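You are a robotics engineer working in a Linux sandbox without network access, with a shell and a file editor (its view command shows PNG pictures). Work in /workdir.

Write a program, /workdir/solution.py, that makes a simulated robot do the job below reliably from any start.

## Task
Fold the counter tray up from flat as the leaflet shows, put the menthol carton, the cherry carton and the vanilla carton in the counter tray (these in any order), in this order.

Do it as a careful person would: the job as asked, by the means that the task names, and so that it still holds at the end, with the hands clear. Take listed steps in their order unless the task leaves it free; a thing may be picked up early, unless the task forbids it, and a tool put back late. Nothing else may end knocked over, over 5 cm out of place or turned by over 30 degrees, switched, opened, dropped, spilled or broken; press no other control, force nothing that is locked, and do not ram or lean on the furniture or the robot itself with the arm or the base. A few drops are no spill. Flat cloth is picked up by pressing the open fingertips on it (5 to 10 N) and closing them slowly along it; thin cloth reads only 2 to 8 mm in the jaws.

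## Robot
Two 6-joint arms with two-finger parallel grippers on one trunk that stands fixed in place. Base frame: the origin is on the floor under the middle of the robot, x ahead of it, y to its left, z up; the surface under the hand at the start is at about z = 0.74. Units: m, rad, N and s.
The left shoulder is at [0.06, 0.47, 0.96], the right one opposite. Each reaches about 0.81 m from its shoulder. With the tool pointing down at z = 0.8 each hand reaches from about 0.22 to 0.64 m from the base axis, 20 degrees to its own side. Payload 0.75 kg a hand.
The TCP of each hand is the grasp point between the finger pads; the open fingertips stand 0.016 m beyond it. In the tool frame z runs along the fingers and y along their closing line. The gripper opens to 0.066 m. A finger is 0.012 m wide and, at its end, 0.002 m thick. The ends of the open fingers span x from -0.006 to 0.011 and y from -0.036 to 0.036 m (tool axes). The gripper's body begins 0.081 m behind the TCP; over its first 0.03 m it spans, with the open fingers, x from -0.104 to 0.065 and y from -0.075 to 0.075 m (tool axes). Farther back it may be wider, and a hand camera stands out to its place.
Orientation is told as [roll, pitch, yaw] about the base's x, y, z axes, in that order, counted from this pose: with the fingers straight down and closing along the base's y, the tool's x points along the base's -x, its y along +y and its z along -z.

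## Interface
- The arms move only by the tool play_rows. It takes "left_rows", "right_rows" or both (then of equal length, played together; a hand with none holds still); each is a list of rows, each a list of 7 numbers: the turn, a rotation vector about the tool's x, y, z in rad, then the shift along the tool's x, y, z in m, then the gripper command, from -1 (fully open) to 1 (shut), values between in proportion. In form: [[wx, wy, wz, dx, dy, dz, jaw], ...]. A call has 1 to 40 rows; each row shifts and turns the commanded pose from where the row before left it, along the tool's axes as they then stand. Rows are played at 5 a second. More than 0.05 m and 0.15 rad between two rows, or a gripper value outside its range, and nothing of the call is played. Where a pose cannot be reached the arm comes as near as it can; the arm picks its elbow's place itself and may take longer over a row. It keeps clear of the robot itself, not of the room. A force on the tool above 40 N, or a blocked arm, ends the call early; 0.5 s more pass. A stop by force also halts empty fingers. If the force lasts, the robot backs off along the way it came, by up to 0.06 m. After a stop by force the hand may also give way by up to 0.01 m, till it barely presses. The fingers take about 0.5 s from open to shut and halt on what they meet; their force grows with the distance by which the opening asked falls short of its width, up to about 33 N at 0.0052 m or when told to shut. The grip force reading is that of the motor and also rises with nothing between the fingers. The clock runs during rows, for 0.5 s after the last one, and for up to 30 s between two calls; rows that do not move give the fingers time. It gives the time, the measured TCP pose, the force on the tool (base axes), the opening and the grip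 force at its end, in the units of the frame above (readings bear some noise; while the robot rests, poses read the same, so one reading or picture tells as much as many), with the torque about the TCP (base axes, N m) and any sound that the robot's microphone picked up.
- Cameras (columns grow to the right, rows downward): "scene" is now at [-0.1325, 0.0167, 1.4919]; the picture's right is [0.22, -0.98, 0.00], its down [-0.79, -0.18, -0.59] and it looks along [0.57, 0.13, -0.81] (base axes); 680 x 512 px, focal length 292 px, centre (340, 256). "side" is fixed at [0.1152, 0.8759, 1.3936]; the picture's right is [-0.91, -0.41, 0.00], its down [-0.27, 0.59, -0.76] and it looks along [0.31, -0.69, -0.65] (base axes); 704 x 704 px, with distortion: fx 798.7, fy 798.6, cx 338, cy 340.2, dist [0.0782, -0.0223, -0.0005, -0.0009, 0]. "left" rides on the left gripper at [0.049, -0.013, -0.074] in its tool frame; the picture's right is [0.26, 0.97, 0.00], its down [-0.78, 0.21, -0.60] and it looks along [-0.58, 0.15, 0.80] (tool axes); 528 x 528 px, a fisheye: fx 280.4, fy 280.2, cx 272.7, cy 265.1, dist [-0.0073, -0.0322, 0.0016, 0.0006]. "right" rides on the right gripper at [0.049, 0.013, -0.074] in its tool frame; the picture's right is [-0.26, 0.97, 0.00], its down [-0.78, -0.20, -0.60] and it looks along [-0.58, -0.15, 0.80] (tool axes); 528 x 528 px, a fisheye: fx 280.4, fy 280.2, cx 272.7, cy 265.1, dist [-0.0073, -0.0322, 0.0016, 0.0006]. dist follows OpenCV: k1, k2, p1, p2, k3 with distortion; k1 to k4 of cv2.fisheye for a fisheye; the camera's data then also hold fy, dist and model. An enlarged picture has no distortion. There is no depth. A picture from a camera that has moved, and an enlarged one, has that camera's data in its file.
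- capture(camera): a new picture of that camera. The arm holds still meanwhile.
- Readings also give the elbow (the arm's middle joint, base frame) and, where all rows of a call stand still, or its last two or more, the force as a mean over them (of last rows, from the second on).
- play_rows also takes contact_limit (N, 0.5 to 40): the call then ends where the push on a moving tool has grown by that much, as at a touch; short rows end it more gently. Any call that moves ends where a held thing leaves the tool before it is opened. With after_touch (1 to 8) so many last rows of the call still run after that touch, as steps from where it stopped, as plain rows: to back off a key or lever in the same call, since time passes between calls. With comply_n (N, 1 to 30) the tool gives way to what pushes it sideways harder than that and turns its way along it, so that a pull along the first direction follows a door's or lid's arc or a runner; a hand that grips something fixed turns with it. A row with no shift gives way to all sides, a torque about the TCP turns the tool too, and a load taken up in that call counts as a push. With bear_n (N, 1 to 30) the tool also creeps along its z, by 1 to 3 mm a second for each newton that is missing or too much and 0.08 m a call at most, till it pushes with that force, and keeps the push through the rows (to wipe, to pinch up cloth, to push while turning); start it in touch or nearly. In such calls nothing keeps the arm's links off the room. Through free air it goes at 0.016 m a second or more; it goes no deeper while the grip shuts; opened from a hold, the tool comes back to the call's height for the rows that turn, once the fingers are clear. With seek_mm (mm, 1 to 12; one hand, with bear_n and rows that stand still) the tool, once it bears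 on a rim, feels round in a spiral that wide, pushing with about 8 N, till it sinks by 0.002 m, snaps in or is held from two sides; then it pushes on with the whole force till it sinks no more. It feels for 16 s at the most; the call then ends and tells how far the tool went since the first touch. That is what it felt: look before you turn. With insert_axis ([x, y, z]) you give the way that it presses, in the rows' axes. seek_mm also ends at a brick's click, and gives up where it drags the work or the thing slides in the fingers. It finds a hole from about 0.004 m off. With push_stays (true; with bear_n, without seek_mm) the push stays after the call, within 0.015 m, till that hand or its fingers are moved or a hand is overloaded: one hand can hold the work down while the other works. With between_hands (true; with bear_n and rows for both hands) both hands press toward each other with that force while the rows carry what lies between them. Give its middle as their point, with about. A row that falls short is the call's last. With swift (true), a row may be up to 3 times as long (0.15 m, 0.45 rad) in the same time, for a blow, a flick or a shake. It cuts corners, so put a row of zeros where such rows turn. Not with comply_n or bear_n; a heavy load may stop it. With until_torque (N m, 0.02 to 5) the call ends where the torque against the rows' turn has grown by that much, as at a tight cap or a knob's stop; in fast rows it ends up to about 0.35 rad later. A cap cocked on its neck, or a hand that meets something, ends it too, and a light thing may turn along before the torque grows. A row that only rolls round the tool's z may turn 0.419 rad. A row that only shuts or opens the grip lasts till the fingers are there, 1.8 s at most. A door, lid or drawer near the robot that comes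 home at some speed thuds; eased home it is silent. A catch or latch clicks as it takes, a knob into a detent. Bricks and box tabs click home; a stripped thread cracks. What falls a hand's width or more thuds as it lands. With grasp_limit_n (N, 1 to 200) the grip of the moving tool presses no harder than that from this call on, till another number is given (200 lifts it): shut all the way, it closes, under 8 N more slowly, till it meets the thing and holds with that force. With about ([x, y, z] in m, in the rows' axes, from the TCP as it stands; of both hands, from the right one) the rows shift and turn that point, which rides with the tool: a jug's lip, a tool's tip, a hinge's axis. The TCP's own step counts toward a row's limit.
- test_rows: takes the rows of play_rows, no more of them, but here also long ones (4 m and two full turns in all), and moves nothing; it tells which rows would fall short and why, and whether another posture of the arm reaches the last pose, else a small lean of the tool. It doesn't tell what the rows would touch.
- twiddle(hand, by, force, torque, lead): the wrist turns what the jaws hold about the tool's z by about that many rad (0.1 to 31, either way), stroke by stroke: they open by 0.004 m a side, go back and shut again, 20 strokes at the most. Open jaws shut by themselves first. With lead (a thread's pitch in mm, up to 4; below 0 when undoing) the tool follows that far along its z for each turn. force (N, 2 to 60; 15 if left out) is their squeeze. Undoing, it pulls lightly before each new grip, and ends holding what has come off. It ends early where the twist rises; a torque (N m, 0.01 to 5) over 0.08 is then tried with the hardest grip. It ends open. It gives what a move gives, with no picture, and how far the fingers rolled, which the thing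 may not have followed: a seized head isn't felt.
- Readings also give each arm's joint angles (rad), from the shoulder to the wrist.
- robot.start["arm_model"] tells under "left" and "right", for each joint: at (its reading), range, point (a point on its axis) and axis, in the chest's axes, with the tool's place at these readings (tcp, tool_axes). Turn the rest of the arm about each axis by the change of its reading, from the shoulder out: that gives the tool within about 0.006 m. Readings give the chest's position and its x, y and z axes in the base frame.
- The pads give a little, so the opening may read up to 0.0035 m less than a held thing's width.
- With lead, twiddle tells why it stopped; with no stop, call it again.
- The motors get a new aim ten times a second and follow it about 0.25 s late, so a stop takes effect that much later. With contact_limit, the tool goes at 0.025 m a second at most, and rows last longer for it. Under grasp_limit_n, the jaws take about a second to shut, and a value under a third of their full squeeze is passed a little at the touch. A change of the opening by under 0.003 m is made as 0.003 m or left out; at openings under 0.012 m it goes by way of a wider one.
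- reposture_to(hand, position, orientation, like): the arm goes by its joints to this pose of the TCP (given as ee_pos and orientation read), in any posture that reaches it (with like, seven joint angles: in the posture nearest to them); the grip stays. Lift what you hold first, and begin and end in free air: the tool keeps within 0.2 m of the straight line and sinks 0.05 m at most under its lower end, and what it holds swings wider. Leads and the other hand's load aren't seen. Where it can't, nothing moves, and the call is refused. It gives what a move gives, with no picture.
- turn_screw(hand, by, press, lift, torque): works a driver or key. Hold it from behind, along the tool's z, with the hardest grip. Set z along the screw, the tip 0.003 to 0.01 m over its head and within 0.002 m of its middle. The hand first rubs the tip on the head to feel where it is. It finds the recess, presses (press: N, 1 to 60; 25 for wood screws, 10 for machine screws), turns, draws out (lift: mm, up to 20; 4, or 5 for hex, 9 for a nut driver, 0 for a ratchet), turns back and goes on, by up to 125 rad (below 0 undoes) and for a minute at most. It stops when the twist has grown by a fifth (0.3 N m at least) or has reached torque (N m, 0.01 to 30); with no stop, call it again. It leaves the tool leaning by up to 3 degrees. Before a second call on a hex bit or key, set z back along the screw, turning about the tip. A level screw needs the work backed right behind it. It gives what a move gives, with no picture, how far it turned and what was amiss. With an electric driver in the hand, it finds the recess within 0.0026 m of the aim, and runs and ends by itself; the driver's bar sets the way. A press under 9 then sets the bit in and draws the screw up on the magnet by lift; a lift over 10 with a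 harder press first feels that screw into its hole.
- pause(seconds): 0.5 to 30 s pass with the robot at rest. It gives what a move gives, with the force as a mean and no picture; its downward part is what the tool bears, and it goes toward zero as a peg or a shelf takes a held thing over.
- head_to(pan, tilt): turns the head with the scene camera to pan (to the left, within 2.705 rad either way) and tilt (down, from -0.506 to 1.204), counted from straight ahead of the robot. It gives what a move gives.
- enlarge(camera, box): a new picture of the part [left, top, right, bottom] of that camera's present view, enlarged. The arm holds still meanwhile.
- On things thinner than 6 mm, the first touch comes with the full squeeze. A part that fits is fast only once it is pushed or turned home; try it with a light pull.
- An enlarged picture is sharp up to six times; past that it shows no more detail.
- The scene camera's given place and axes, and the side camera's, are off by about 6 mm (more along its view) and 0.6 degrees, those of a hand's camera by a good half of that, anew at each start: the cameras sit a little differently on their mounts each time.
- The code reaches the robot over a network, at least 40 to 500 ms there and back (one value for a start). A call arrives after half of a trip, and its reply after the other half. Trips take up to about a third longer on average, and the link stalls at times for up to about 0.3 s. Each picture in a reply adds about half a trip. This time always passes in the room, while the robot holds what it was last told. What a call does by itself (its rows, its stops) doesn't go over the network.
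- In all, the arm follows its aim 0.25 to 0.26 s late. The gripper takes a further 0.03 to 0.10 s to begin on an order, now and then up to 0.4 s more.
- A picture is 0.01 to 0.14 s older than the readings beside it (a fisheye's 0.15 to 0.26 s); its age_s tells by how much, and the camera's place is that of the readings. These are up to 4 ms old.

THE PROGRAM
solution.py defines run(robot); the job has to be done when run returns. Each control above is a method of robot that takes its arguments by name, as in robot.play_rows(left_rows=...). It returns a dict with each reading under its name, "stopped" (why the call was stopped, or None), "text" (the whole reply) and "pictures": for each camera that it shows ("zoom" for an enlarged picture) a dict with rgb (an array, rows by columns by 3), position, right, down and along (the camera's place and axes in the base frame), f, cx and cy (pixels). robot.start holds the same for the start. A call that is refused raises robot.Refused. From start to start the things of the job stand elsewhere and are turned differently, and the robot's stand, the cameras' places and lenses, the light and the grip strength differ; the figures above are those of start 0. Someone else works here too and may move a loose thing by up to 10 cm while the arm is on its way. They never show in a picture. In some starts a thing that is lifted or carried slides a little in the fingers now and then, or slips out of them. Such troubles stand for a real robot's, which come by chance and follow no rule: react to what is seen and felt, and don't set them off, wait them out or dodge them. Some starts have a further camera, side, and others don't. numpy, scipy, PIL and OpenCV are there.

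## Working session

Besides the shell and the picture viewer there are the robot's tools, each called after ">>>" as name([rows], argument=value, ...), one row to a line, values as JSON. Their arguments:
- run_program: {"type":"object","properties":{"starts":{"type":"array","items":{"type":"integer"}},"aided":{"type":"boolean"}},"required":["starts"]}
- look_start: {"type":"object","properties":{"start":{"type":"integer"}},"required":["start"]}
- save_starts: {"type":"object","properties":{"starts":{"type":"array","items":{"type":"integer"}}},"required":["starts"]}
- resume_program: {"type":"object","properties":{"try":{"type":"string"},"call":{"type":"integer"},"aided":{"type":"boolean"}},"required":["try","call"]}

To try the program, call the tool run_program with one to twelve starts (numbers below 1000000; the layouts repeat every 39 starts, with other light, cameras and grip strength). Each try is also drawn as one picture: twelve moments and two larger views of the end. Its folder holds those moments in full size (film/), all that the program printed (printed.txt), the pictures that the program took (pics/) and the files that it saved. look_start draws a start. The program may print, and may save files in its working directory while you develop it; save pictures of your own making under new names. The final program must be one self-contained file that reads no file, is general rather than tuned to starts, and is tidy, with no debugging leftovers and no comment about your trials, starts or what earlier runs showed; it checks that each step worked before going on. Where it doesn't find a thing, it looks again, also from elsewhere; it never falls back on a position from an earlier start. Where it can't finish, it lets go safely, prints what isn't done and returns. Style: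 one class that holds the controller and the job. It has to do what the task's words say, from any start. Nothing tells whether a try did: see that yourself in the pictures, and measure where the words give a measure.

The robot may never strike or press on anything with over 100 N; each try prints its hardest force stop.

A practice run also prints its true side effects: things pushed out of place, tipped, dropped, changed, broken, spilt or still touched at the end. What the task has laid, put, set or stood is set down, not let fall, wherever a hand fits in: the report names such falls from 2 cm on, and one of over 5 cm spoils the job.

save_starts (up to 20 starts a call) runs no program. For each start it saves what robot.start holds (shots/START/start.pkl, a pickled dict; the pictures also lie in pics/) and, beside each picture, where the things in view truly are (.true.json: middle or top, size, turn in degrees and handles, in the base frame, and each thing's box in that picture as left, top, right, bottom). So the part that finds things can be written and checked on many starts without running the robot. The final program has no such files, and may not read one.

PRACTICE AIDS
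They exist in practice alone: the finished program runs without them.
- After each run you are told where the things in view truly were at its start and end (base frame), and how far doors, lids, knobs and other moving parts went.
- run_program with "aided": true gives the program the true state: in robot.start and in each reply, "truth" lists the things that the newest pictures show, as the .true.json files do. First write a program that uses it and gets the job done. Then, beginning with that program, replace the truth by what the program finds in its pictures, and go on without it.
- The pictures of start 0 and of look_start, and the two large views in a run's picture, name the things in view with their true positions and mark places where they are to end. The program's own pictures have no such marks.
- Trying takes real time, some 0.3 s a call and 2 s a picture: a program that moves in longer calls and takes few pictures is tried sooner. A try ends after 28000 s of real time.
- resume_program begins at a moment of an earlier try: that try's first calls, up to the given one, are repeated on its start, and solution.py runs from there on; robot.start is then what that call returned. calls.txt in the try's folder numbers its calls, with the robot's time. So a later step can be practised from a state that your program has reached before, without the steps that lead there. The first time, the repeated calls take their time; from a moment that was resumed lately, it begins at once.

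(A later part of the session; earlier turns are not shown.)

>>> run_program(starts=[129,130,131,132,133,134,135,136,137,138,139,140], aided=false)

```text
start 129: the program ran to its end; ended at 1077 s after 591 calls; force stops 0; side effects: none; picture: runs/108_start129/film.png
truly, at the start (base frame, m): counter tray middle [0.323, 0.044, 0.741], turned -124.0 degrees; menthol carton middle [0.419, 0.364, 0.762], turned -131.0 degrees; counter tray inside top [0.326, 0.042, 0.743], turned -124.0 degrees; cherry carton middle [0.54, -0.259, 0.762], turned -137.0 degrees; vanilla carton middle [0.371, -0.319, 0.762], turned 75.0 degrees; counter tray left outer wall middle [0.403, 0.162, 0.741], turned to 0.0 degrees (shut 90.0, open 0.0); counter tray left wall top middle [0.42, 0.187, 0.741], turned to 0.0 degrees (shut 90.0, open 0.0); counter tray right back ear middle [0.316, -0.12, 0.741], turned to 0.0 degrees (shut 90.0, open 0.0); counter tray left front ear middle [0.33, 0.208, 0.741], turned to 0.0 degrees (shut 90.0, open 0.0); counter tray left inner wall middle [0.436, 0.211, 0.741], turned to 0.0 degrees (shut 90.0, open 0.0); counter tray right outer wall middle [0.242, -0.074, 0.741], turned to 0.0 degrees (shut 90.0, open 0.0); counter tray left back ear middle [0.473, 0.111, 0.741], turned to 0.0 degrees (shut 90.0, open 0.0); counter tray right wall top middle [0.226, -0.098, 0.741], turned to 0.0 degrees (shut 90.0, open 0.0); counter tray right inner wall middle [0.209, -0.123, 0.741], turned to 0.0 degrees (shut 90.0, open 0.0); counter tray back wall middle [0.395, -0.006, 0.741], turned to 0.0 degrees (shut 90.0, open 0.0); counter tray front wall middle [0.25, 0.094, 0.741], turned to 0.0 degrees (shut 90.0, open 0.0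)
truly, at the end (base frame, m): counter tray middle [0.405, -0.008, 0.741], turned -91.0 degrees; menthol carton middle [0.406, 0.057, 0.765], turned 179.0 degrees; counter tray inside top [0.409, -0.008, 0.743], turned -91.0 degrees; cherry carton middle [0.407, -0.072, 0.765], turned -180.0 degrees; vanilla carton middle [0.407, -0.01, 0.765], turned 0.0 degrees; counter tray right wall top middle [0.404, -0.12, 0.794], turned to 91.0 degrees (shut 90.0, open 0.0); counter tray right outer wall middle [0.404, -0.124, 0.768], turned to 89.5 degrees (shut 90.0, open 0.0); counter tray left wall top middle [0.406, 0.105, 0.794], turned to 90.5 degrees (shut 90.0, open 0.0); counter tray right front ear middle [0.369, -0.12, 0.767], turned to 89.5 degrees (shut 90.0, open 0.0); counter tray right inner wall middle [0.404, -0.117, 0.768], turned to 88.2 degrees (shut 90.0, open 0.0); counter tray right back ear middle [0.439, -0.121, 0.767], turned to 89.5 degrees (shut 90.0, open 0.0); counter tray left outer wall middle [0.406, 0.108, 0.768], turned to 89.5 degrees (shut 90.0, open 0.0); counter tray left front ear middle [0.372, 0.105, 0.767], turned to 89.5 degrees (shut 90.0, open 0.0); counter tray left inner wall middle [0.406, 0.101, 0.768], turned to 88.7 degrees (shut 90.0, open 0.0); counter tray left back ear middle [0.441, 0.105, 0.767], turned to 89.5 degrees (shut 90.0, open 0.0)
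truly, parts that move: counter tray left outer wall turns from 90 (shut) to 0 (open) degrees: 0 at the start, -1.5 to 90.5 on the way, 89.5 at the end; counter tray left wall top turns from 90 (shut) to 0 (open) degrees: 0 at the start, -0.9 to 99.4 on the way, 90.5 at the end; counter tray right back ear turns from 90 (shut) to 0 (open) degrees: 0 at the start, -53.6 to 169 on the way, 89.5 at the end; counter tray left front ear turns from 90 (shut) to 0 (open) degrees: 0 at the start, -68.5 to 162.4 on the way, 89.5 at the end; counter tray left inner wall turns from 90 (shut) to 0 (open) degrees: 0 at the start, -0.5 to 110.6 on the way, 88.7 at the end; counter tray right outer wall turns from 90 (shut) to 0 (open) degrees: 0 at the start, -1.6 to 90.5 on the way, 89.5 at the end; counter tray left back ear turns from 90 (shut) to 0 (open) degrees: 0 at the start, -53.6 to 167.1 on the way, 89.5 at the end; counter tray right wall top turns from 90 (shut) to 0 (open) degrees: 0 at the start, -0.4 to 99.4 on the way, 91 at the end

start 130: the program ran to its end; ended at 1053 s after 570 calls; force stops 0; side effects: none; picture: runs/108_start130/film.png
truly, at the start (base frame, m): counter tray middle [0.386, 0.096, 0.741], turned -97.0 degrees; menthol carton middle [0.632, 0.388, 0.762], turned 39.0 degrees; counter tray inside top [0.389, 0.095, 0.743], turned -97.0 degrees; cherry carton middle [0.66, -0.122, 0.762], turned 148.0 degrees; vanilla carton middle [0.45, -0.188, 0.762], turned -56.0 degrees; counter tray right wall top middle [0.363, -0.075, 0.741], turned to 0.0 degrees (shut 90.0, open 0.0); counter tray right inner wall middle [0.359, -0.104, 0.741], turned to 0.0 degrees (shut 90.0, open 0.0); counter tray right outer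 wall middle [0.367, -0.045, 0.741], turned to 0.0 degrees (shut 90.0, open 0.0); counter tray right front ear middle [0.281, -0.031, 0.741], turned to 0.0 degrees (shut 90.0, open 0.0); counter tray right back ear middle [0.454, -0.054, 0.741], turned to 0.0 degrees (shut 90.0, open 0.0); counter tray left front ear middle [0.317, 0.246, 0.741], turned to 0.0 degrees (shut 90.0, open 0.0); counter tray left outer wall middle [0.404, 0.237, 0.741], turned to 0.0 degrees (shut 90.0, open 0.0); counter tray left wall top middle [0.408, 0.267, 0.741], turned to 0.0 degrees (shut 90.0, open 0.0); counter tray left inner wall middle [0.412, 0.296, 0.741], turned to 0.0 degrees (shut 90.0, open 0.0); counter tray front wall middle [0.298, 0.107, 0.741], turned to 0.0 degrees (shut 90.0, open 0.0); counter tray left back ear middle [0.49, 0.223, 0.741], turned to 0.0 degrees (shut 90.0, open 0.0)
truly, at the end (base frame, m): counter tray middle [0.391, -0.004, 0.741], turned -91.0 degrees; menthol carton middle [0.391, 0.06, 0.765], turned -2.0 degrees; counter tray inside top [0.395, -0.004, 0.743], turned -91.0 degrees; cherry carton middle [0.391, -0.067, 0.765], turned -1.0 degrees; vanilla carton middle [0.389, -0.005, 0.765], turned -1.0 degrees; counter tray left wall top middle [0.392, 0.109, 0.794], turned to 90.9 degrees (shut 90.0, open 0.0); counter tray right wall top middle [0.389, -0.117, 0.794], turned to 90.6 degrees (shut 90.0, open 0.0); counter tray left outer wall middle [0.392, 0.112, 0.768], turned to 89.5 degrees (shut 90.0, open 0.0); counter tray left front ear middle [0.358, 0.109, 0.767], turned to 89.5 degrees (shut 90.0, open 0.0); counter tray right outer wall middle [0.389, -0.12, 0.768], turned to 89.5 degrees (shut 90.0, open 0.0); counter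 tray left inner wall middle [0.392, 0.105, 0.768], turned to 88.4 degrees (shut 90.0, open 0.0); counter tray right front ear middle [0.354, -0.116, 0.767], turned to 89.5 degrees (shut 90.0, open 0.0); counter tray left back ear middle [0.427, 0.108, 0.767], turned to 89.5 degrees (shut 90.0, open 0.0); counter tray right inner wall middle [0.389, -0.113, 0.768], turned to 88.7 degrees (shut 90.0, open 0.0); counter tray right back ear middle [0.424, -0.117, 0.767], turned to 89.5 degrees (shut 90.0, open 0.0)
truly, parts that move: counter tray right wall top turns from 90 (shut) to 0 (open) degrees: 0 at the start, -0.4 to 99.4 on the way, 90.6 at the end; counter tray right inner wall turns from 90 (shut) to 0 (open) degrees: 0 at the start, -0.3 to 112.7 on the way, 88.7 at the end; counter tray right outer wall turns from 90 (shut) to 0 (open) degrees: 0 at the start, -3.4 to 90.5 on the way, 89.5 at the end; counter tray right front ear turns from 90 (shut) to 0 (open) degrees: 0 at the start, -57.5 to 161.4 on the way, 89.5 at the end; counter tray right back ear turns from 90 (shut) to 0 (open) degrees: 0 at the start, -44.3 to 166.9 on the way, 89.5 at the end; counter tray left front ear turns from 90 (shut) to 0 (open) degrees: 0 at the start, -57.5 to 162.2 on the way, 89.5 at the end; counter tray left outer wall turns from 90 (shut) to 0 (open) degrees: 0 at the start, -0.4 to 90.5 on the way, 89.5 at the end; counter tray left wall top turns from 90 (shut) to 0 (open) degrees: 0 at the start, -0.2 to 99.4 on the way, 90.9 at the end
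put_in: the vanilla carton is not held well

start 131: the program ran to its end; ended at 1416 s after 731 calls; force stops 0; side effects: none; picture: runs/108_start131/film.png
truly, at the start (base frame, m): counter tray middle [0.291, -0.067, 0.741], turned -70.0 degrees; menthol carton middle [0.436, 0.209, 0.762], turned 9.0 degrees; counter tray inside top [0.295, -0.065, 0.743], turned -70.0 degrees; cherry carton middle [0.334, -0.387, 0.762], turned 48.0 degrees; vanilla carton middle [0.488, -0.312, 0.762], turned 163.0 degrees; counter tray right inner wall middle [0.359, -0.257, 0.741], turned to 0.0 degrees (shut 90.0, open 0.0); counter tray left back ear middle [0.326, 0.094, 0.741], turned to 0.0 degrees (shut 90.0, open 0.0); counter tray back wall middle [0.374, -0.037, 0.741], turned to 0.0 degrees (shut 90.0, open 0.0); counter tray right wall top middle [0.349, -0.229, 0.741], turned to 0.0 degrees (shut 90.0, open 0.0); counter tray left outer wall middle [0.244, 0.068, 0.741], turned to 0.0 degrees (shut 90.0, open 0.0); counter tray left wall top middle [0.234, 0.096, 0.741], turned to 0.0 degrees (shut 90.0, open 0.0); counter tray right outer wall middle [0.339, -0.201, 0.741], turned to 0.0 degrees (shut 90.0, open 0.0); counter tray right front ear middle [0.256, -0.227, 0.741], turned to 0.0 degrees (shut 90.0, open 0.0); counter tray left inner wall middle [0.224, 0.124, 0.741], turned to 0.0 degrees (shut 90.0, open 0.0); counter tray right back ear middle [0.42, -0.169, 0.741], turned to 0.0 degrees (shut 90.0, open 0.0); counter tray left front ear middle [0.163, 0.036, 0.741], turned to 0.0 degrees (shut 90.0, open 0.0)
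truly, at the end (base frame, m): counter tray middle [0.379, -0.019, 0.741], turned -81.0 degrees; menthol carton middle [0.488, 0.297, 0.762], turned 0.0 degrees; counter tray inside top [0.383, -0.018, 0.743], turned -81.0 degrees; cherry carton middle [0.334, -0.387, 0.762], turned 48.0 degrees; vanilla carton middle [0.482, -0.364, 0.762], turned 180.0 degrees; counter tray right inner wall middle [0.411, -0.218, 0.742], turned to -0.0 degrees (shut 90.0, open 0.0); counter tray right wall top middle [0.407, -0.189, 0.742], turned to 0.2 degrees (shut 90.0, open 0.0); counter tray left wall top middle [0.356, 0.128, 0.787], turned to 31.8 degrees (shut 90.0, open 0.0); counter tray right front ear middle [0.362, -0.139, 0.768], turned to 82.7 degrees (shut 90.0, open 0.0); counter tray right outer wall middle [0.402, -0.159, 0.742], turned to 0.3 degrees (shut 90.0, open 0.0); counter tray left inner wall middle [0.36, 0.105, 0.8], turned to 73.7 degrees (shut 90.0, open 0.0); counter tray right back ear middle [0.433, -0.126, 0.769], turned to 86.5 degrees (shut 90.0, open 0.0); counter tray left outer wall middle [0.358, 0.112, 0.763], turned to 52.1 degrees (shut 90.0, open 0.0); counter tray left back ear middle [0.397, 0.099, 0.769], turned to 87.9 degrees (shut 90.0, open 0.0); counter tray left front ear middle [0.325, 0.089, 0.768], turned to 84.2 degrees (shut 90.0, open 0.0)
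truly, parts that move: counter tray right inner wall turns from 90 (shut) to 0 (open) degrees: 0 at the start, 0 to 0 on the way, -0 at the end; counter tray left back ear turns from 90 (shut) to 0 (open) degrees: 0 at the start, -41.6 to 169.4 on the way, 87.9 at the end; counter tray back wall turns from 90 (shut) to 0 (open) degrees: 0 at the start, 0 to 150.7 on the way, 86.2 at the end; counter tray right wall top turns from 90 (shut) to 0 (open) degrees: 0 at the start, 0 to 0.7 on the way, 0.2 at the end; counter tray left outer wall turns from 90 (shut) to 0 (open) degrees: 0 at the start, -1.5 to 90.5 on the way, 52.1 at the end; counter tray left wall top turns from 90 (shut) to 0 (open) degrees: 0 at the start, -0.6 to 60.7 on the way, 31.8 at the end; counter tray right outer wall turns from 90 (shut) to 0 (open) degrees: 0 at the start, -0.1 to 2.2 on the way, 0.3 at the end; counter tray right front ear turns from 90 (shut) to 0 (open) degrees: 0 at the start, -64.7 to 161.5 on the way, 82.7 at the end
set_wall: the right hand cannot reach that far
set_wall: the right hand cannot reach that far
set_wall: the right hand cannot reach that far
Not done: folding the tray, putting in the menthol carton, putting in the cherry carton, putting in the vanilla carton

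start 132: the program ran to its end; ended at 1208 s after 544 calls; force stops 0; side effects: none; picture: runs/108_start132/film.png
truly, at the start (base frame, m): counter tray middle [0.418, -0.034, 0.741], turned -61.0 degrees; menthol carton middle [0.398, 0.413, 0.762], turned -21.0 degrees; counter tray inside top [0.421, -0.032, 0.743], turned -61.0 degrees; cherry carton middle [0.306, -0.412, 0.762], turned 165.0 degrees; vanilla carton middle [0.338, -0.27, 0.762], turned 10.0 degrees; counter tray right front ear middle [0.409, -0.198, 0.741], turned to 0.0 degrees (shut 90.0, open 0.0); counter tray right inner wall middle [0.516, -0.21, 0.741], turned to 0.0 degrees (shut 90.0, open 0.0); counter tray right wall top middle [0.501, -0.184, 0.741], turned to 0.0 degrees (shut 90.0, open 0.0); counter tray right outer wall middle [0.487, -0.158, 0.741], turned to 0.0 degrees (shut 90.0, open 0.0); counter tray front wall middle [0.341, -0.076, 0.741], turned to 0.0 degrees (shut 90.0, open 0.0); counter tray left front ear middle [0.274, 0.046, 0.741], turned to 0.0 degrees (shut 90.0, open 0.0); counter tray left wall top middle [0.334, 0.117, 0.741], turned to 0.0 degrees (shut 90.0, open 0.0); counter tray left inner wall middle [0.32, 0.143, 0.741], turned to 0.0 degrees (shut 90.0, open 0.0); counter tray left outer wall middle [0.348, 0.091, 0.741], turned to 0.0 degrees (shut 90.0, open 0.0); counter tray right back ear middle [0.561, -0.114, 0.741], turned to 0.0 degrees (shut 90.0, open 0.0); counter tray left back ear middle [0.426, 0.13, 0.741], turned to 0.0 degrees (shut 90.0, open 0.0)
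truly, at the end (base frame, m): counter tray middle [0.39, -0.011, 0.741], turned -88.0 degrees; menthol carton middle [0.386, 0.053, 0.765], turned -177.0 degrees; counter tray inside top [0.394, -0.011, 0.743], turned -88.0 degrees; cherry carton middle [0.393, -0.077, 0.765], turned 2.0 degrees; vanilla carton middle [0.39, -0.013, 0.765], turned 2.0 degrees; counter tray right wall top middle [0.394, -0.124, 0.794], turned to 90.8 degrees (shut 90.0, open 0.0); counter tray right outer wall middle [0.395, -0.127, 0.768], turned to 89.5 degrees (shut 90.0, open 0.0); counter tray right front ear middle [0.36, -0.125, 0.767], turned to 89.5 degrees (shut 90.0, open 0.0); counter tray right inner wall middle [0.394, -0.12, 0.768], turned to 88.5 degrees (shut 90.0, open 0.0); counter tray right back ear middle [0.429, -0.122, 0.767], turned to 89.5 degrees (shut 90.0, open 0.0); counter tray left wall top middle [0.385, 0.101, 0.794], turned to 91.0 degrees (shut 90.0, open 0.0); counter tray left outer wall middle [0.385, 0.104, 0.768], turned to 89.5 degrees (shut 90.0, open 0.0); counter tray left front ear middle [0.35, 0.1, 0.767], turned to 89.5 degrees (shut 90.0, open 0.0); counter tray left back ear middle [0.419, 0.103, 0.767], turned to 89.5 degrees (shut 90.0, open 0.0); counter tray left inner wall middle [0.385, 0.097, 0.768], turned to 88.2 degrees (shut 90.0, open 0.0)
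truly, parts that move: counter tray right front ear turns from 90 (shut) to 0 (open) degrees: 0 at the start, -50.4 to 162.9 on the way, 89.5 at the end; counter tray right inner wall turns from 90 (shut) to 0 (open) degrees: 0 at the start, 0 to 111 on the way, 88.5 at the end; counter tray right wall top turns from 90 (shut) to 0 (open) degrees: 0 at the start, 0 to 99.3 on the way, 90.8 at the end; counter tray right outer wall turns from 90 (shut) to 0 (open) degrees: 0 at the start, -1.9 to 90.5 on the way, 89.5 at the end; counter tray front wall turns from 90 (shut) to 0 (open) degrees: 0 at the start, 0 to 152.9 on the way, 89.4 at the end; counter tray left front ear turns from 90 (shut) to 0 (open) degrees: 0 at the start, -50.4 to 165.1 on the way, 89.5 at the end; counter tray left wall top turns from 90 (shut) to 0 (open) degrees: 0 at the start, -0.9 to 99.5 on the way, 91 at the end; counter tray left inner wall turns from 90 (shut) to 0 (open) degrees: 0 at the start, -0.3 to 109.8 on the way, 88.2 at the end

start 133: the program ran to its end; ended at 1045 s after 562 calls; force stops 0; side effects: none; picture: runs/108_start133/film.png
truly, at the start (base frame, m): counter tray middle [0.361, -0.025, 0.741], turned -112.0 degrees; menthol carton middle [0.633, 0.103, 0.762], turned -95.0 degrees; counter tray inside top [0.364, -0.027, 0.743], turned -112.0 degrees; cherry carton middle [0.563, -0.22, 0.762], turned -24.0 degrees; vanilla carton middle [0.379, -0.357, 0.762], turned -64.0 degrees; counter tray right back ear middle [0.389, -0.187, 0.741], turned to 0.0 degrees (shut 90.0, open 0.0); counter tray right inner wall middle [0.285, -0.212, 0.741], turned to 0.0 degrees (shut 90.0, open 0.0); counter tray front wall middle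 [0.279, 0.008, 0.741], turned to 0.0 degrees (shut 90.0, open 0.0); counter tray right wall top middle [0.296, -0.185, 0.741], turned to 0.0 degrees (shut 90.0, open 0.0); counter tray left front ear middle [0.333, 0.137, 0.741], turned to 0.0 degrees (shut 90.0, open 0.0); counter tray right outer wall middle [0.307, -0.157, 0.741], turned to 0.0 degrees (shut 90.0, open 0.0); counter tray left outer wall middle [0.414, 0.107, 0.741], turned to 0.0 degrees (shut 90.0, open 0.0); counter tray left wall top middle [0.425, 0.135, 0.741], turned to 0.0 degrees (shut 90.0, open 0.0); counter tray left inner wall middle [0.437, 0.162, 0.741], turned to 0.0 degrees (shut 90.0, open 0.0); counter tray right front ear middle [0.228, -0.122, 0.741], turned to 0.0 degrees (shut 90.0, open 0.0); counter tray back wall middle [0.442, -0.058, 0.741], turned to 0.0 degrees (shut 90.0, open 0.0)
truly, at the end (base frame, m): counter tray middle [0.396, -0.006, 0.741], turned -94.0 degrees; menthol carton middle [0.402, 0.059, 0.765], turned -4.0 degrees; counter tray inside top [0.4, -0.006, 0.743], turned -94.0 degrees; cherry carton middle [0.394, -0.071, 0.765], turned 176.0 degrees; vanilla carton middle [0.398, -0.006, 0.765], turned 177.0 degrees; counter tray right wall top middle [0.388, -0.119, 0.794], turned to 92.5 degrees (shut 90.0, open 0.0); counter tray right outer wall middle [0.388, -0.122, 0.768], turned to 89.5 degrees (shut 90.0, open 0.0); counter tray right back ear middle [0.423, -0.121, 0.767], turned to 89.5 degrees (shut 90.0, open 0.0); counter tray left wall top middle [0.404, 0.106, 0.795], turned to 89.7 degrees (shut 90.0, open 0.0); counter tray right inner wall middle [0.388, -0.115, 0.768], turned to 86.8 degrees (shut 90.0, open 0.0); counter tray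 left front ear middle [0.37, 0.109, 0.767], turned to 89.5 degrees (shut 90.0, open 0.0); counter tray left outer wall middle [0.404, 0.11, 0.768], turned to 89.5 degrees (shut 90.0, open 0.0); counter tray left inner wall middle [0.404, 0.103, 0.769], turned to 89.6 degrees (shut 90.0, open 0.0); counter tray left back ear middle [0.439, 0.104, 0.767], turned to 89.5 degrees (shut 90.0, open 0.0)
truly, parts that move: counter tray right back ear turns from 90 (shut) to 0 (open) degrees: 0 at the start, -47.8 to 167.8 on the way, 89.5 at the end; counter tray right inner wall turns from 90 (shut) to 0 (open) degrees: 0 at the start, 0 to 110 on the way, 86.8 at the end; counter tray front wall turns from 90 (shut) to 0 (open) degrees: 0 at the start, 0 to 155.1 on the way, 89.4 at the end; counter tray right wall top turns from 90 (shut) to 0 (open) degrees: 0 at the start, 0 to 99.5 on the way, 92.5 at the end; counter tray left front ear turns from 90 (shut) to 0 (open) degrees: 0 at the start, -58.5 to 163.3 on the way, 89.5 at the end; counter tray right outer wall turns from 90 (shut) to 0 (open) degrees: 0 at the start, -2.5 to 90.5 on the way, 89.5 at the end; counter tray left outer wall turns from 90 (shut) to 0 (open) degrees: 0 at the start, -0.1 to 90.5 on the way, 89.5 at the end; counter tray left wall top turns from 90 (shut) to 0 (open) degrees: 0 at the start, 0 to 99.2 on the way, 89.7 at the end

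start 134: the program ran to its end; ended at 1196 s after 562 calls; force stops 0; side effects: none; picture: runs/108_start134/film.png
truly, at the start (base frame, m): counter tray middle [0.48, 0.045, 0.741], turned -104.0 degrees; menthol carton middle [0.657, 0.367, 0.762], turned 169.0 degrees; counter tray inside top [0.484, 0.044, 0.743], turned -104.0 degrees; cherry carton middle [0.647, -0.263, 0.762], turned 108.0 degrees; vanilla carton middle [0.414, -0.341, 0.762], turned 123.0 degrees; counter tray front wall middle [0.395, 0.067, 0.741], turned to 0.0 degrees (shut 90.0, open 0.0); counter tray left front ear middle [0.43, 0.202, 0.741], turned to 0.0 degrees (shut 90.0, open 0.0); counter tray right front ear middle [0.362, -0.069, 0.741], turned to 0.0 degrees (shut 90.0, open 0.0); counter tray left outer wall middle [0.515, 0.183, 0.741], turned to 0.0 degrees (shut 90.0, open 0.0); counter tray left wall top middle [0.522, 0.212, 0.741], turned to 0.0 degrees (shut 90.0, open 0.0); counter tray right outer wall middle [0.445, -0.093, 0.741], turned to 0.0 degrees (shut 90.0, open 0.0); counter tray right inner wall middle [0.431, -0.15, 0.741], turned to 0.0 degrees (shut 90.0, open 0.0); counter tray left inner wall middle [0.529, 0.241, 0.741], turned to 0.0 degrees (shut 90.0, open 0.0); counter tray right wall top middle [0.438, -0.122, 0.741], turned to 0.0 degrees (shut 90.0, open 0.0); counter tray back wall middle [0.566, 0.024, 0.741], turned to 0.0 degrees (shut 90.0, open 0.0); counter tray left back ear middle [0.598, 0.159, 0.741], turned to 0.0 degrees (shut 90.0, open 0.0)
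truly, at the end (base frame, m): counter tray middle [0.401, 0.001, 0.741], turned -91.0 degrees; menthol carton middle [0.406, 0.068, 0.765], turned 180.0 degrees; counter tray inside top [0.405, 0.001, 0.743], turned -91.0 degrees; cherry carton middle [0.396, -0.066, 0.765], turned -180.0 degrees; vanilla carton middle [0.401, 0.001, 0.765], turned -1.0 degrees; counter tray right wall top middle [0.4, -0.112, 0.794], turned to 91.2 degrees (shut 90.0, open 0.0); counter tray left wall top middle [0.402, 0.114, 0.794], turned to 91.0 degrees (shut 90.0, open 0.0); counter tray right outer wall middle [0.4, -0.115, 0.768], turned to 89.5 degrees (shut 90.0, open 0.0); counter tray right front ear middle [0.365, -0.111, 0.767], turned to 89.5 degrees (shut 90.0, open 0.0); counter tray left outer wall middle [0.402, 0.117, 0.768], turned to 89.5 degrees (shut 90.0, open 0.0); counter tray left front ear middle [0.368, 0.114, 0.767], turned to 89.5 degrees (shut 90.0, open 0.0); counter tray right inner wall middle [0.4, -0.108, 0.768], turned to 88.0 degrees (shut 90.0, open 0.0); counter tray right back ear middle [0.434, -0.112, 0.767], turned to 89.5 degrees (shut 90.0, open 0.0); counter tray left inner wall middle [0.402, 0.11, 0.768], turned to 88.2 degrees (shut 90.0, open 0.0); counter tray left back ear middle [0.437, 0.113, 0.767], turned to 89.5 degrees (shut 90.0, open 0.0)
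truly, parts that move: counter tray front wall turns from 90 (shut) to 0 (open) degrees: 0 at the start, -0.4 to 152.2 on the way, 89.4 at the end; counter tray left front ear turns from 90 (shut) to 0 (open) degrees: 0 at the start, -49 to 159.7 on the way, 89.5 at the end; counter tray right front ear turns from 90 (shut) to 0 (open) degrees: 0 at the start, -49 to 161.3 on the way, 89.5 at the end; counter tray left outer wall turns from 90 (shut) to 0 (open) degrees: 0 at the start, -1.7 to 90.5 on the way, 89.5 at the end; counter tray left wall top turns from 90 (shut) to 0 (open) degrees: 0 at the start, -0.9 to 99.4 on the way, 91 at the end; counter tray right outer wall turns from 90 (shut) to 0 (open) degrees: 0 at the start, -2.8 to 90.5 on the way, 89.5 at the end; counter tray right inner wall turns from 90 (shut) to 0 (open) degrees: 0 at the start, 0 to 111.2 on the way, 88 at the end; counter tray left inner wall turns from 90 (shut) to 0 (open) degrees: 0 at the start, -0.4 to 111.1 on the way, 88.2 at the end

start 135: the program ran to its end; ended at 1081 s after 534 calls; force stops 0; side effects: none; picture: runs/108_start135/film.png
truly, at the start (base frame, m): counter tray middle [0.44, 0.015, 0.741], turned -99.0 degrees; menthol carton middle [0.444, 0.349, 0.762], turned 77.0 degrees; counter tray inside top [0.444, 0.015, 0.743], turned -99.0 degrees; cherry carton middle [0.642, -0.195, 0.762], turned -173.0 degrees; vanilla carton middle [0.404, -0.429, 0.762], turned 106.0 degrees; counter tray left front ear middle [0.376, 0.167, 0.741], turned to 0.0 degrees (shut 90.0, open 0.0); counter tray front wall middle [0.353, 0.029, 0.741], turned to 0.0 degrees (shut 90.0, open 0.0); counter tray left outer wall middle [0.462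, 0.156, 0.741], turned to 0.0 degrees (shut 90.0, open 0.0); counter tray left wall top middle [0.467, 0.186, 0.741], turned to 0.0 degrees (shut 90.0, open 0.0); counter tray right inner wall middle [0.409, -0.184, 0.741], turned to 0.0 degrees (shut 90.0, open 0.0); counter tray right wall top middle [0.414, -0.155, 0.741], turned to 0.0 degrees (shut 90.0, open 0.0); counter tray left inner wall middle [0.471, 0.215, 0.741], turned to 0.0 degrees (shut 90.0, open 0.0); counter tray right front ear middle [0.333, -0.109, 0.741], turned to 0.0 degrees (shut 90.0, open 0.0); counter tray right outer wall middle [0.418, -0.125, 0.741], turned to 0.0 degrees (shut 90.0, open 0.0); counter tray right back ear middle [0.505, -0.136, 0.741], turned to 0.0 degrees (shut 90.0, open 0.0); counter tray left back ear middle [0.547, 0.14, 0.741], turned to 0.0 degrees (shut 90.0, open 0.0)
truly, at the end (base frame, m): counter tray middle [0.399, -0.011, 0.741], turned -91.0 degrees; menthol carton middle [0.399, 0.057, 0.765], turned -1.0 degrees; counter tray inside top [0.403, -0.011, 0.743], turned -91.0 degrees; cherry carton middle [0.394, -0.074, 0.765], turned -1.0 degrees; vanilla carton middle [0.401, -0.01, 0.765], turned 0.0 degrees; counter tray right wall top middle [0.396, -0.123, 0.795], turned to 90.4 degrees (shut 90.0, open 0.0); counter tray right outer wall middle [0.396, -0.127, 0.768], turned to 89.5 degrees (shut 90.0, open 0.0); counter tray right front ear middle [0.361, -0.123, 0.767], turned to 89.5 degrees (shut 90.0, open 0.0); counter tray right inner wall middle [0.396, -0.12, 0.768], turned to 88.8 degrees (shut 90.0, open 0.0); counter tray right back ear middle [0.431, -0.124, 0.767], turned to 89.5 degrees (shut 90.0, open 0.0); counter tray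 left wall top middle [0.402, 0.102, 0.794], turned to 90.8 degrees (shut 90.0, open 0.0); counter tray left outer wall middle [0.402, 0.105, 0.768], turned to 89.5 degrees (shut 90.0, open 0.0); counter tray left front ear middle [0.367, 0.103, 0.767], turned to 89.5 degrees (shut 90.0, open 0.0); counter tray left inner wall middle [0.401, 0.098, 0.768], turned to 88.4 degrees (shut 90.0, open 0.0); counter tray left back ear middle [0.436, 0.101, 0.767], turned to 89.5 degrees (shut 90.0, open 0.0)
truly, parts that move: counter tray left front ear turns from 90 (shut) to 0 (open) degrees: 0 at the start, -55.6 to 161.5 on the way, 89.5 at the end; counter tray front wall turns from 90 (shut) to 0 (open) degrees: 0 at the start, -0.1 to 154.2 on the way, 89.4 at the end; counter tray left outer wall turns from 90 (shut) to 0 (open) degrees: 0 at the start, -0.4 to 90.5 on the way, 89.5 at the end; counter tray left wall top turns from 90 (shut) to 0 (open) degrees: 0 at the start, -0.9 to 99.1 on the way, 90.8 at the end; counter tray right inner wall turns from 90 (shut) to 0 (open) degrees: 0 at the start, -0.3 to 108.3 on the way, 88.8 at the end; counter tray right wall top turns from 90 (shut) to 0 (open) degrees: 0 at the start, -0.3 to 99.5 on the way, 90.4 at the end; counter tray left inner wall turns from 90 (shut) to 0 (open) degrees: 0 at the start, -0.4 to 111.1 on the way, 88.4 at the end; counter tray right front ear turns from 90 (shut) to 0 (open) degrees: 0 at the start, -55.6 to 158.4 on the way, 89.5 at the end
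put_in: the vanilla carton is not where it was

start 136: the program ran to its end; ended at 1021 s after 571 calls; force stops 0; side effects: none; picture: runs/108_start136/film.png
truly, at the start (base frame, m): counter tray middle [0.452, -0.035, 0.741], turned 62.0 degrees; menthol carton middle [0.651, 0.206, 0.762], turned 151.0 degrees; counter tray inside top [0.448, -0.033, 0.743], turned 62.0 degrees; cherry carton middle [0.616, -0.38, 0.762], turned 114.0 degrees; vanilla carton middle [0.37, -0.341, 0.762], turned 62.0 degrees; counter tray back wall middle [0.374, 0.006, 0.741], turned to 0.0 degrees (shut 90.0, open 0.0); counter tray right back ear middle [0.44, 0.129, 0.741], turned to 0.0 degrees (shut 90.0, open 0.0); counter tray left back ear middle [0.31, -0.118, 0.741], turned to 0.0 degrees (shut 90.0, open 0.0); counter tray right outer wall middle [0.518, 0.091, 0.741], turned to 0.0 degrees (shut 90.0, open 0.0); counter tray left outer wall middle [0.385, -0.161, 0.741], turned to 0.0 degrees (shut 90.0, open 0.0); counter tray right wall top middle [0.532, 0.117, 0.741], turned to 0.0 degrees (shut 90.0, open 0.0); counter tray front wall middle [0.53, -0.076, 0.741], turned to 0.0 degrees (shut 90.0, open 0.0); counter tray left inner wall middle [0.358, -0.214, 0.741], turned to 0.0 degrees (shut 90.0, open 0.0); counter tray left wall top middle [0.371, -0.188, 0.741], turned to 0.0 degrees (shut 90.0, open 0.0); counter tray right inner wall middle [0.546, 0.143, 0.741], turned to 0.0 degrees (shut 90.0, open 0.0); counter tray right front ear middle [0.594, 0.048, 0.741], turned to 0.0 degrees (shut 90.0, open 0.0)
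truly, at the end (base frame, m): counter tray middle [0.394, -0.005, 0.741], turned 85.0 degrees; menthol carton middle [0.4, 0.06, 0.765], turned 176.0 degrees; counter tray inside top [0.39, -0.005, 0.743], turned 85.0 degrees; cherry carton middle [0.388, -0.069, 0.765], turned -5.0 degrees; vanilla carton middle [0.395, -0.007, 0.765], turned -5.0 degrees; counter tray left wall top middle [0.384, -0.118, 0.794], turned to 94.4 degrees (shut 90.0, open 0.0); counter tray left outer wall middle [0.384, -0.121, 0.768], turned to 89.5 degrees (shut 90.0, open 0.0); counter tray left front ear middle [0.419, -0.121, 0.767], turned to 89.5 degrees (shut 90.0, open 0.0); counter tray right wall top middle [0.403, 0.107, 0.794], turned to 90.8 degrees (shut 90.0, open 0.0); counter tray left back ear middle [0.35, -0.115, 0.767], turned to 89.5 degrees (shut 90.0, open 0.0); counter tray left inner wall middle [0.384, -0.114, 0.768], turned to 84.8 degrees (shut 90.0, open 0.0); counter tray right back ear middle [0.369, 0.11, 0.767], turned to 89.5 degrees (shut 90.0, open 0.0); counter tray right outer wall middle [0.404, 0.11, 0.768], turned to 89.5 degrees (shut 90.0, open 0.0); counter tray right inner wall middle [0.403, 0.103, 0.768], turned to 88.5 degrees (shut 90.0, open 0.0); counter tray right front ear middle [0.438, 0.104, 0.767], turned to 89.5 degrees (shut 90.0, open 0.0)
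truly, parts that move: counter tray back wall turns from 90 (shut) to 0 (open) degrees: 0 at the start, 0 to 156.7 on the way, 89.4 at the end; counter tray right back ear turns from 90 (shut) to 0 (open) degrees: 0 at the start, -64.5 to 162.9 on the way, 89.5 at the end; counter tray left back ear turns from 90 (shut) to 0 (open) degrees: 0 at the start, -64.5 to 163.3 on the way, 89.5 at the end; counter tray right outer wall turns from 90 (shut) to 0 (open) degrees: 0 at the start, -1.7 to 90.5 on the way, 89.5 at the end; counter tray left outer wall turns from 90 (shut) to 0 (open) degrees: 0 at the start, -4.7 to 90.5 on the way, 89.5 at the end; counter tray right wall top turns from 90 (shut) to 0 (open) degrees: 0 at the start, -0.9 to 99.2 on the way, 90.8 at the end; counter tray front wall turns from 90 (shut) to 0 (open) degrees: 0 at the start, 0 to 152.6 on the way, 89.4 at the end; counter tray left inner wall turns from 90 (shut) to 0 (open) degrees: 0 at the start, -0.1 to 103.5 on the way, 84.8 at the end
put_in: the menthol carton is not where it was

start 137: the program ran to its end; ended at 1199 s after 591 calls; force stops 0; side effects: none; picture: runs/108_start137/film.png
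truly, at the start (base frame, m): counter tray middle [0.301, 0.021, 0.741], turned 60.0 degrees; menthol carton middle [0.364, 0.279, 0.762], turned -142.0 degrees; counter tray inside top [0.297, 0.023, 0.743], turned 60.0 degrees; cherry carton middle [0.393, -0.432, 0.762], turned -140.0 degrees; vanilla carton middle [0.499, -0.185, 0.762], turned 112.0 degrees; counter tray right outer wall middle [0.371, 0.145, 0.741], turned to 0.0 degrees (shut 90.0, open 0.0); counter tray right wall top middle [0.386, 0.171, 0.741], turned to 0.0 degrees (shut 90.0, open 0.0); counter tray right front ear middle [0.445, 0.099, 0.741], turned to 0.0 degrees (shut 90.0, open 0.0); counter tray front wall middle [0.377, -0.023, 0.741], turned to 0.0 degrees (shut 90.0, open 0.0); counter tray right back ear middle [0.295, 0.185, 0.741], turned to 0.0 degrees (shut 90.0, open 0.0); counter tray back wall middle [0.224, 0.065, 0.741], turned to 0.0 degrees (shut 90.0, open 0.0); counter tray right inner wall middle [0.401, 0.196, 0.741], turned to 0.0 degrees (shut 90.0, open 0.0); counter tray left front ear middle [0.307, -0.143, 0.741], turned to 0.0 degrees (shut 90.0, open 0.0); counter tray left wall top middle [0.215, -0.128, 0.741], turned to 0.0 degrees (shut 90.0, open 0.0); counter tray left inner wall middle [0.2, -0.154, 0.741], turned to 0.0 degrees (shut 90.0, open 0.0); counter tray left outer wall middle [0.23, -0.102, 0.741], turned to 0.0 degrees (shut 90.0, open 0.0)
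truly, at the end (base frame, m): counter tray middle [0.393, -0.011, 0.741], turned 89.0 degrees; menthol carton middle [0.394, 0.053, 0.765], turned -1.0 degrees; counter tray inside top [0.389, -0.011, 0.743], turned 89.0 degrees; cherry carton middle [0.391, -0.075, 0.765], turned 178.0 degrees; vanilla carton middle [0.394, -0.013, 0.765], turned -1.0 degrees; counter tray left wall top middle [0.39, -0.124, 0.794], turned to 91.6 degrees (shut 90.0, open 0.0); counter tray left outer wall middle [0.39, -0.127, 0.768], turned to 89.5 degrees (shut 90.0, open 0.0); counter tray left back ear middle [0.356, -0.123, 0.767], turned to 89.5 degrees (shut 90.0, open 0.0); counter tray left inner wall middle [0.39, -0.12, 0.768], turned to 87.6 degrees (shut 90.0, open 0.0); counter tray left front ear middle [0.425, -0.125, 0.767], turned to 89.5 degrees (shut 90.0, open 0.0); counter tray right wall top middle [0.396, 0.101, 0.795], turned to 90.0 degrees (shut 90.0, open 0.0); counter tray right outer wall middle [0.396, 0.105, 0.768], turned to 89.5 degrees (shut 90.0, open 0.0); counter tray right back ear middle [0.361, 0.102, 0.767], turned to 89.5 degrees (shut 90.0, open 0.0); counter tray right inner wall middle [0.396, 0.097, 0.768], turned to 89.3 degrees (shut 90.0, open 0.0); counter tray right front ear middle [0.43, 0.1, 0.767], turned to 89.5 degrees (shut 90.0, open 0.0)
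truly, parts that move: counter tray right outer wall turns from 90 (shut) to 0 (open) degrees: 0 at the start, -0.1 to 90.5 on the way, 89.5 at the end; counter tray right wall top turns from 90 (shut) to 0 (open) degrees: 0 at the start, 0 to 99.4 on the way, 90 at the end; counter tray right front ear turns from 90 (shut) to 0 (open) degrees: 0 at the start, -45.9 to 168.1 on the way, 89.5 at the end; counter tray front wall turns from 90 (shut) to 0 (open) degrees: 0 at the start, 0 to 151.7 on the way, 89.4 at the end; counter tray right back ear turns from 90 (shut) to 0 (open) degrees: 0 at the start, -58.6 to 162.3 on the way, 89.5 at the end; counter tray back wall turns from 90 (shut) to 0 (open) degrees: 0 at the start, 0 to 155 on the way, 89.4 at the end; counter tray right inner wall turns from 90 (shut) to 0 (open) degrees: 0 at the start, 0 to 110.3 on the way, 89.3 at the end; counter tray left front ear turns from 90 (shut) to 0 (open) degrees: 0 at the start, -45.9 to 167.2 on the way, 89.5 at the end

start 138: the program ran to its end; ended at 1083 s after 510 calls; force stops 0; side effects: none; picture: runs/108_start138/film.png
truly, at the start (base frame, m): counter tray middle [0.37, -0.042, 0.741], turned -83.0 degrees; menthol carton middle [0.639, 0.3, 0.762], turned -30.0 degrees; counter tray inside top [0.374, -0.042, 0.743], turned -83.0 degrees; cherry carton middle [0.391, -0.408, 0.762], turned -68.0 degrees; vanilla carton middle [0.566, -0.286, 0.762], turned 30.0 degrees; counter tray left outer wall middle [0.353, 0.099, 0.741], turned to 0.0 degrees (shut 90.0, open 0.0); counter tray left wall top middle [0.35, 0.129, 0.741], turned to 0.0 degrees (shut 90.0, open 0.0); counter tray left inner wall middle [0.347, 0.158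, 0.741], turned to 0.0 degrees (shut 90.0, open 0.0); counter tray left front ear middle [0.268, 0.086, 0.741], turned to 0.0 degrees (shut 90.0, open 0.0); counter tray left back ear middle [0.44, 0.106, 0.741], turned to 0.0 degrees (shut 90.0, open 0.0); counter tray right inner wall middle [0.393, -0.243, 0.741], turned to 0.0 degrees (shut 90.0, open 0.0); counter tray right wall top middle [0.39, -0.214, 0.741], turned to 0.0 degrees (shut 90.0, open 0.0); counter tray front wall middle [0.282, -0.053, 0.741], turned to 0.0 degrees (shut 90.0, open 0.0); counter tray right outer wall middle [0.386, -0.184, 0.741], turned to 0.0 degrees (shut 90.0, open 0.0); counter tray back wall middle [0.457, -0.032, 0.741], turned to 0.0 degrees (shut 90.0, open 0.0); counter tray right front ear middle [0.3, -0.191, 0.741], turned to 0.0 degrees (shut 90.0, open 0.0)
truly, at the end (base frame, m): counter tray middle [0.388, -0.005, 0.741], turned -90.0 degrees; menthol carton middle [0.39, 0.06, 0.765], turned 0.0 degrees; counter tray inside top [0.392, -0.005, 0.743], turned -90.0 degrees; cherry carton middle [0.388, -0.07, 0.765], turned -178.0 degrees; vanilla carton middle [0.392, -0.007, 0.765], turned 0.0 degrees; counter tray right wall top middle [0.387, -0.118, 0.794], turned to 91.6 degrees (shut 90.0, open 0.0); counter tray right outer wall middle [0.387, -0.121, 0.768], turned to 89.5 degrees (shut 90.0, open 0.0); counter tray left wall top middle [0.388, 0.107, 0.794], turned to 90.9 degrees (shut 90.0, open 0.0); counter tray right front ear middle [0.353, -0.118, 0.767], turned to 89.5 degrees (shut 90.0, open 0.0); counter tray right inner wall middle [0.387, -0.114, 0.768], turned to 87.7 degrees (shut 90.0, open 0.0); counter tray right back ear middle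 [0.422, -0.118, 0.767], turned to 89.5 degrees (shut 90.0, open 0.0); counter tray left outer wall middle [0.388, 0.111, 0.768], turned to 89.5 degrees (shut 90.0, open 0.0); counter tray left front ear middle [0.354, 0.107, 0.767], turned to 89.5 degrees (shut 90.0, open 0.0); counter tray left inner wall middle [0.388, 0.104, 0.768], turned to 88.3 degrees (shut 90.0, open 0.0); counter tray left back ear middle [0.423, 0.107, 0.767], turned to 89.5 degrees (shut 90.0, open 0.0)
truly, parts that move: counter tray left outer wall turns from 90 (shut) to 0 (open) degrees: 0 at the start, -0.1 to 90.5 on the way, 89.5 at the end; counter tray left wall top turns from 90 (shut) to 0 (open) degrees: 0 at the start, -0.7 to 99.4 on the way, 90.9 at the end; counter tray left inner wall turns from 90 (shut) to 0 (open) degrees: 0 at the start, -0.3 to 110.6 on the way, 88.3 at the end; counter tray left front ear turns from 90 (shut) to 0 (open) degrees: 0 at the start, -57.4 to 162.9 on the way, 89.5 at the end; counter tray left back ear turns from 90 (shut) to 0 (open) degrees: 0 at the start, -56.3 to 171.1 on the way, 89.5 at the end; counter tray right inner wall turns from 90 (shut) to 0 (open) degrees: 0 at the start, -0.1 to 111.7 on the way, 87.7 at the end; counter tray right wall top turns from 90 (shut) to 0 (open) degrees: 0 at the start, -0.4 to 99.5 on the way, 91.6 at the end; counter tray front wall turns from 90 (shut) to 0 (open) degrees: 0 at the start, 0 to 154.6 on the way, 89.4 at the end

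start 139: the program ran to its end; ended at 1186 s after 572 calls; force stops 0; side effects: none; picture: runs/108_start139/film.png
truly, at the start (base frame, m): counter tray middle [0.437, -0.113, 0.741], turned -62.0 degrees; menthol carton middle [0.304, 0.281, 0.762], turned -51.0 degrees; counter tray inside top [0.44, -0.111, 0.743], turned -62.0 degrees; cherry carton middle [0.314, -0.33, 0.762], turned -163.0 degrees; vanilla carton middle [0.577, -0.4, 0.762], turned -28.0 degrees; counter tray left inner wall middle [0.342, 0.065, 0.741], turned to 0.0 degrees (shut 90.0, open 0.0); counter tray left wall top middle [0.355, 0.039, 0.741], turned to 0.0 degrees (shut 90.0, open 0.0); counter tray left outer wall middle [0.369, 0.013, 0.741], turned to 0.0 degrees (shut 90.0, open 0.0); counter tray right front ear middle [0.426, -0.277, 0.741], turned to 0.0 degrees (shut 90.0, open 0.0); counter tray left back ear middle [0.447, 0.051, 0.741], turned to 0.0 degrees (shut 90.0, open 0.0); counter tray left front ear middle [0.294, -0.031, 0.741], turned to 0.0 degrees (shut 90.0, open 0.0); counter tray right inner wall middle [0.531, -0.291, 0.741], turned to 0.0 degrees (shut 90.0, open 0.0); counter tray right wall top middle [0.518, -0.265, 0.741], turned to 0.0 degrees (shut 90.0, open 0.0); counter tray right outer wall middle [0.504, -0.239, 0.741], turned to 0.0 degrees (shut 90.0, open 0.0); counter tray front wall middle [0.359, -0.155, 0.741], turned to 0.0 degrees (shut 90.0, open 0.0); counter tray back wall middle [0.514, -0.072, 0.741], turned to 0.0 degrees (shut 90.0, open 0.0)
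truly, at the end (base frame, m): counter tray middle [0.4, 0.004, 0.741], turned -89.0 degrees; menthol carton middle [0.399, 0.068, 0.765], turned 1.0 degrees; counter tray inside top [0.404, 0.004, 0.743], turned -89.0 degrees; cherry carton middle [0.4, -0.063, 0.765], turned -179.0 degrees; vanilla carton middle [0.402, 0.001, 0.765], turned -180.0 degrees; counter tray left wall top middle [0.398, 0.117, 0.794], turned to 91.3 degrees (shut 90.0, open 0.0); counter tray left outer wall middle [0.398, 0.12, 0.768], turned to 89.5 degrees (shut 90.0, open 0.0); counter tray right wall top middle [0.401, -0.109, 0.795], turned to 90.0 degrees (shut 90.0, open 0.0); counter tray left front ear middle [0.364, 0.116, 0.767], turned to 89.5 degrees (shut 90.0, open 0.0); counter tray left inner wall middle [0.398, 0.113, 0.768], turned to 87.9 degrees (shut 90.0, open 0.0); counter tray left back ear middle [0.433, 0.117, 0.767], turned to 89.5 degrees (shut 90.0, open 0.0); counter tray right outer wall middle [0.401, -0.112, 0.768], turned to 89.5 degrees (shut 90.0, open 0.0); counter tray right front ear middle [0.367, -0.109, 0.767], turned to 89.5 degrees (shut 90.0, open 0.0); counter tray right inner wall middle [0.401, -0.105, 0.768], turned to 89.2 degrees (shut 90.0, open 0.0); counter tray right back ear middle [0.436, -0.108, 0.767], turned to 89.5 degrees (shut 90.0, open 0.0)
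truly, parts that move: counter tray left inner wall turns from 90 (shut) to 0 (open) degrees: 0 at the start, -0.1 to 111.6 on the way, 87.9 at the end; counter tray left wall top turns from 90 (shut) to 0 (open) degrees: 0 at the start, -0.7 to 99.1 on the way, 91.3 at the end; counter tray left outer wall turns from 90 (shut) to 0 (open) degrees: 0 at the start, -3.2 to 90.5 on the way, 89.5 at the end; counter tray right front ear turns from 90 (shut) to 0 (open) degrees: 0 at the start, -58.8 to 162.1 on the way, 89.5 at the end; counter tray left back ear turns from 90 (shut) to 0 (open) degrees: 0 at the start, -45.4 to 168.5 on the way, 89.5 at the end; counter tray left front ear turns from 90 (shut) to 0 (open) degrees: 0 at the start, -58.8 to 162.3 on the way, 89.5 at the end; counter tray right inner wall turns from 90 (shut) to 0 (open) degrees: 0 at the start, -0.1 to 110.4 on the way, 89.2 at the end; counter tray right wall top turns from 90 (shut) to 0 (open) degrees: 0 at the start, 0 to 99.5 on the way, 90 at the end

start 140: the program ran to its end; ended at 1024 s after 559 calls; force stops 0; side effects: none; picture: runs/108_start140/film.png
truly, at the start (base frame, m): counter tray middle [0.388, -0.103, 0.741], turned 104.0 degrees; menthol carton middle [0.58, 0.22, 0.762], turned -27.0 degrees; counter tray inside top [0.384, -0.104, 0.743], turned 104.0 degrees; cherry carton middle [0.647, -0.31, 0.762], turned 152.0 degrees; vanilla carton middle [0.361, -0.373, 0.762], turned 98.0 degrees; counter tray right outer wall middle [0.353, 0.036, 0.741], turned to 0.0 degrees (shut 90.0, open 0.0); counter tray right wall top middle [0.346, 0.064, 0.741], turned to 0.0 degrees (shut 90.0, open 0.0); counter tray right inner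 wall middle [0.339, 0.093, 0.741], turned to 0.0 degrees (shut 90.0, open 0.0); counter tray right front ear middle [0.438, 0.054, 0.741], turned to 0.0 degrees (shut 90.0, open 0.0); counter tray right back ear middle [0.27, 0.012, 0.741], turned to 0.0 degrees (shut 90.0, open 0.0); counter tray left back ear middle [0.337, -0.259, 0.741], turned to 0.0 degrees (shut 90.0, open 0.0); counter tray front wall middle [0.473, -0.081, 0.741], turned to 0.0 degrees (shut 90.0, open 0.0); counter tray back wall middle [0.302, -0.124, 0.741], turned to 0.0 degrees (shut 90.0, open 0.0); counter tray left outer wall middle [0.422, -0.241, 0.741], turned to 0.0 degrees (shut 90.0, open 0.0); counter tray left wall top middle [0.43, -0.27, 0.741], turned to 0.0 degrees (shut 90.0, open 0.0); counter tray left inner wall middle [0.437, -0.298, 0.741], turned to 0.0 degrees (shut 90.0, open 0.0)
truly, at the end (base frame, m): counter tray middle [0.392, -0.017, 0.741], turned 90.0 degrees; menthol carton middle [0.399, 0.05, 0.765], turned 0.0 degrees; counter tray inside top [0.388, -0.017, 0.743], turned 90.0 degrees; cherry carton middle [0.392, -0.084, 0.765], turned 0.0 degrees; vanilla carton middle [0.395, -0.017, 0.765], turned 0.0 degrees; counter tray left wall top middle [0.392, -0.13, 0.794], turned to 90.8 degrees (shut 90.0, open 0.0); counter tray left outer wall middle [0.392, -0.133, 0.768], turned to 89.5 degrees (shut 90.0, open 0.0); counter tray left back ear middle [0.357, -0.13, 0.767], turned to 89.5 degrees (shut 90.0, open 0.0); counter tray left inner wall middle [0.392, -0.126, 0.768], turned to 88.4 degrees (shut 90.0, open 0.0); counter tray left front ear middle [0.427, -0.129, 0.767], turned to 89.5 degrees (shut 90.0, open 0.0); counter tray right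 wall top middle [0.391, 0.096, 0.794], turned to 91.2 degrees (shut 90.0, open 0.0); counter tray right outer wall middle [0.391, 0.099, 0.768], turned to 89.5 degrees (shut 90.0, open 0.0); counter tray right back ear middle [0.357, 0.096, 0.767], turned to 89.5 degrees (shut 90.0, open 0.0); counter tray right inner wall middle [0.391, 0.092, 0.768], turned to 88.0 degrees (shut 90.0, open 0.0); counter tray right front ear middle [0.426, 0.096, 0.767], turned to 89.5 degrees (shut 90.0, open 0.0)
truly, parts that move: counter tray right outer wall turns from 90 (shut) to 0 (open) degrees: 0 at the start, -1.1 to 90.5 on the way, 89.5 at the end; counter tray right wall top turns from 90 (shut) to 0 (open) degrees: 0 at the start, -0.9 to 99 on the way, 91.2 at the end; counter tray right inner wall turns from 90 (shut) to 0 (open) degrees: 0 at the start, -0.5 to 111 on the way, 88 at the end; counter tray right front ear turns from 90 (shut) to 0 (open) degrees: 0 at the start, -41.6 to 164.5 on the way, 89.5 at the end; counter tray right back ear turns from 90 (shut) to 0 (open) degrees: 0 at the start, -53.1 to 161.3 on the way, 89.5 at the end; counter tray left back ear turns from 90 (shut) to 0 (open) degrees: 0 at the start, -53.1 to 160.9 on the way, 89.5 at the end; counter tray front wall turns from 90 (shut) to 0 (open) degrees: 0 at the start, 0 to 150.4 on the way, 89.3 at the end; counter tray back wall turns from 90 (shut) to 0 (open) degrees: 0 at the start, 0 to 153.6 on the way, 89.3 at the end
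put_in: the vanilla carton is not held well
```

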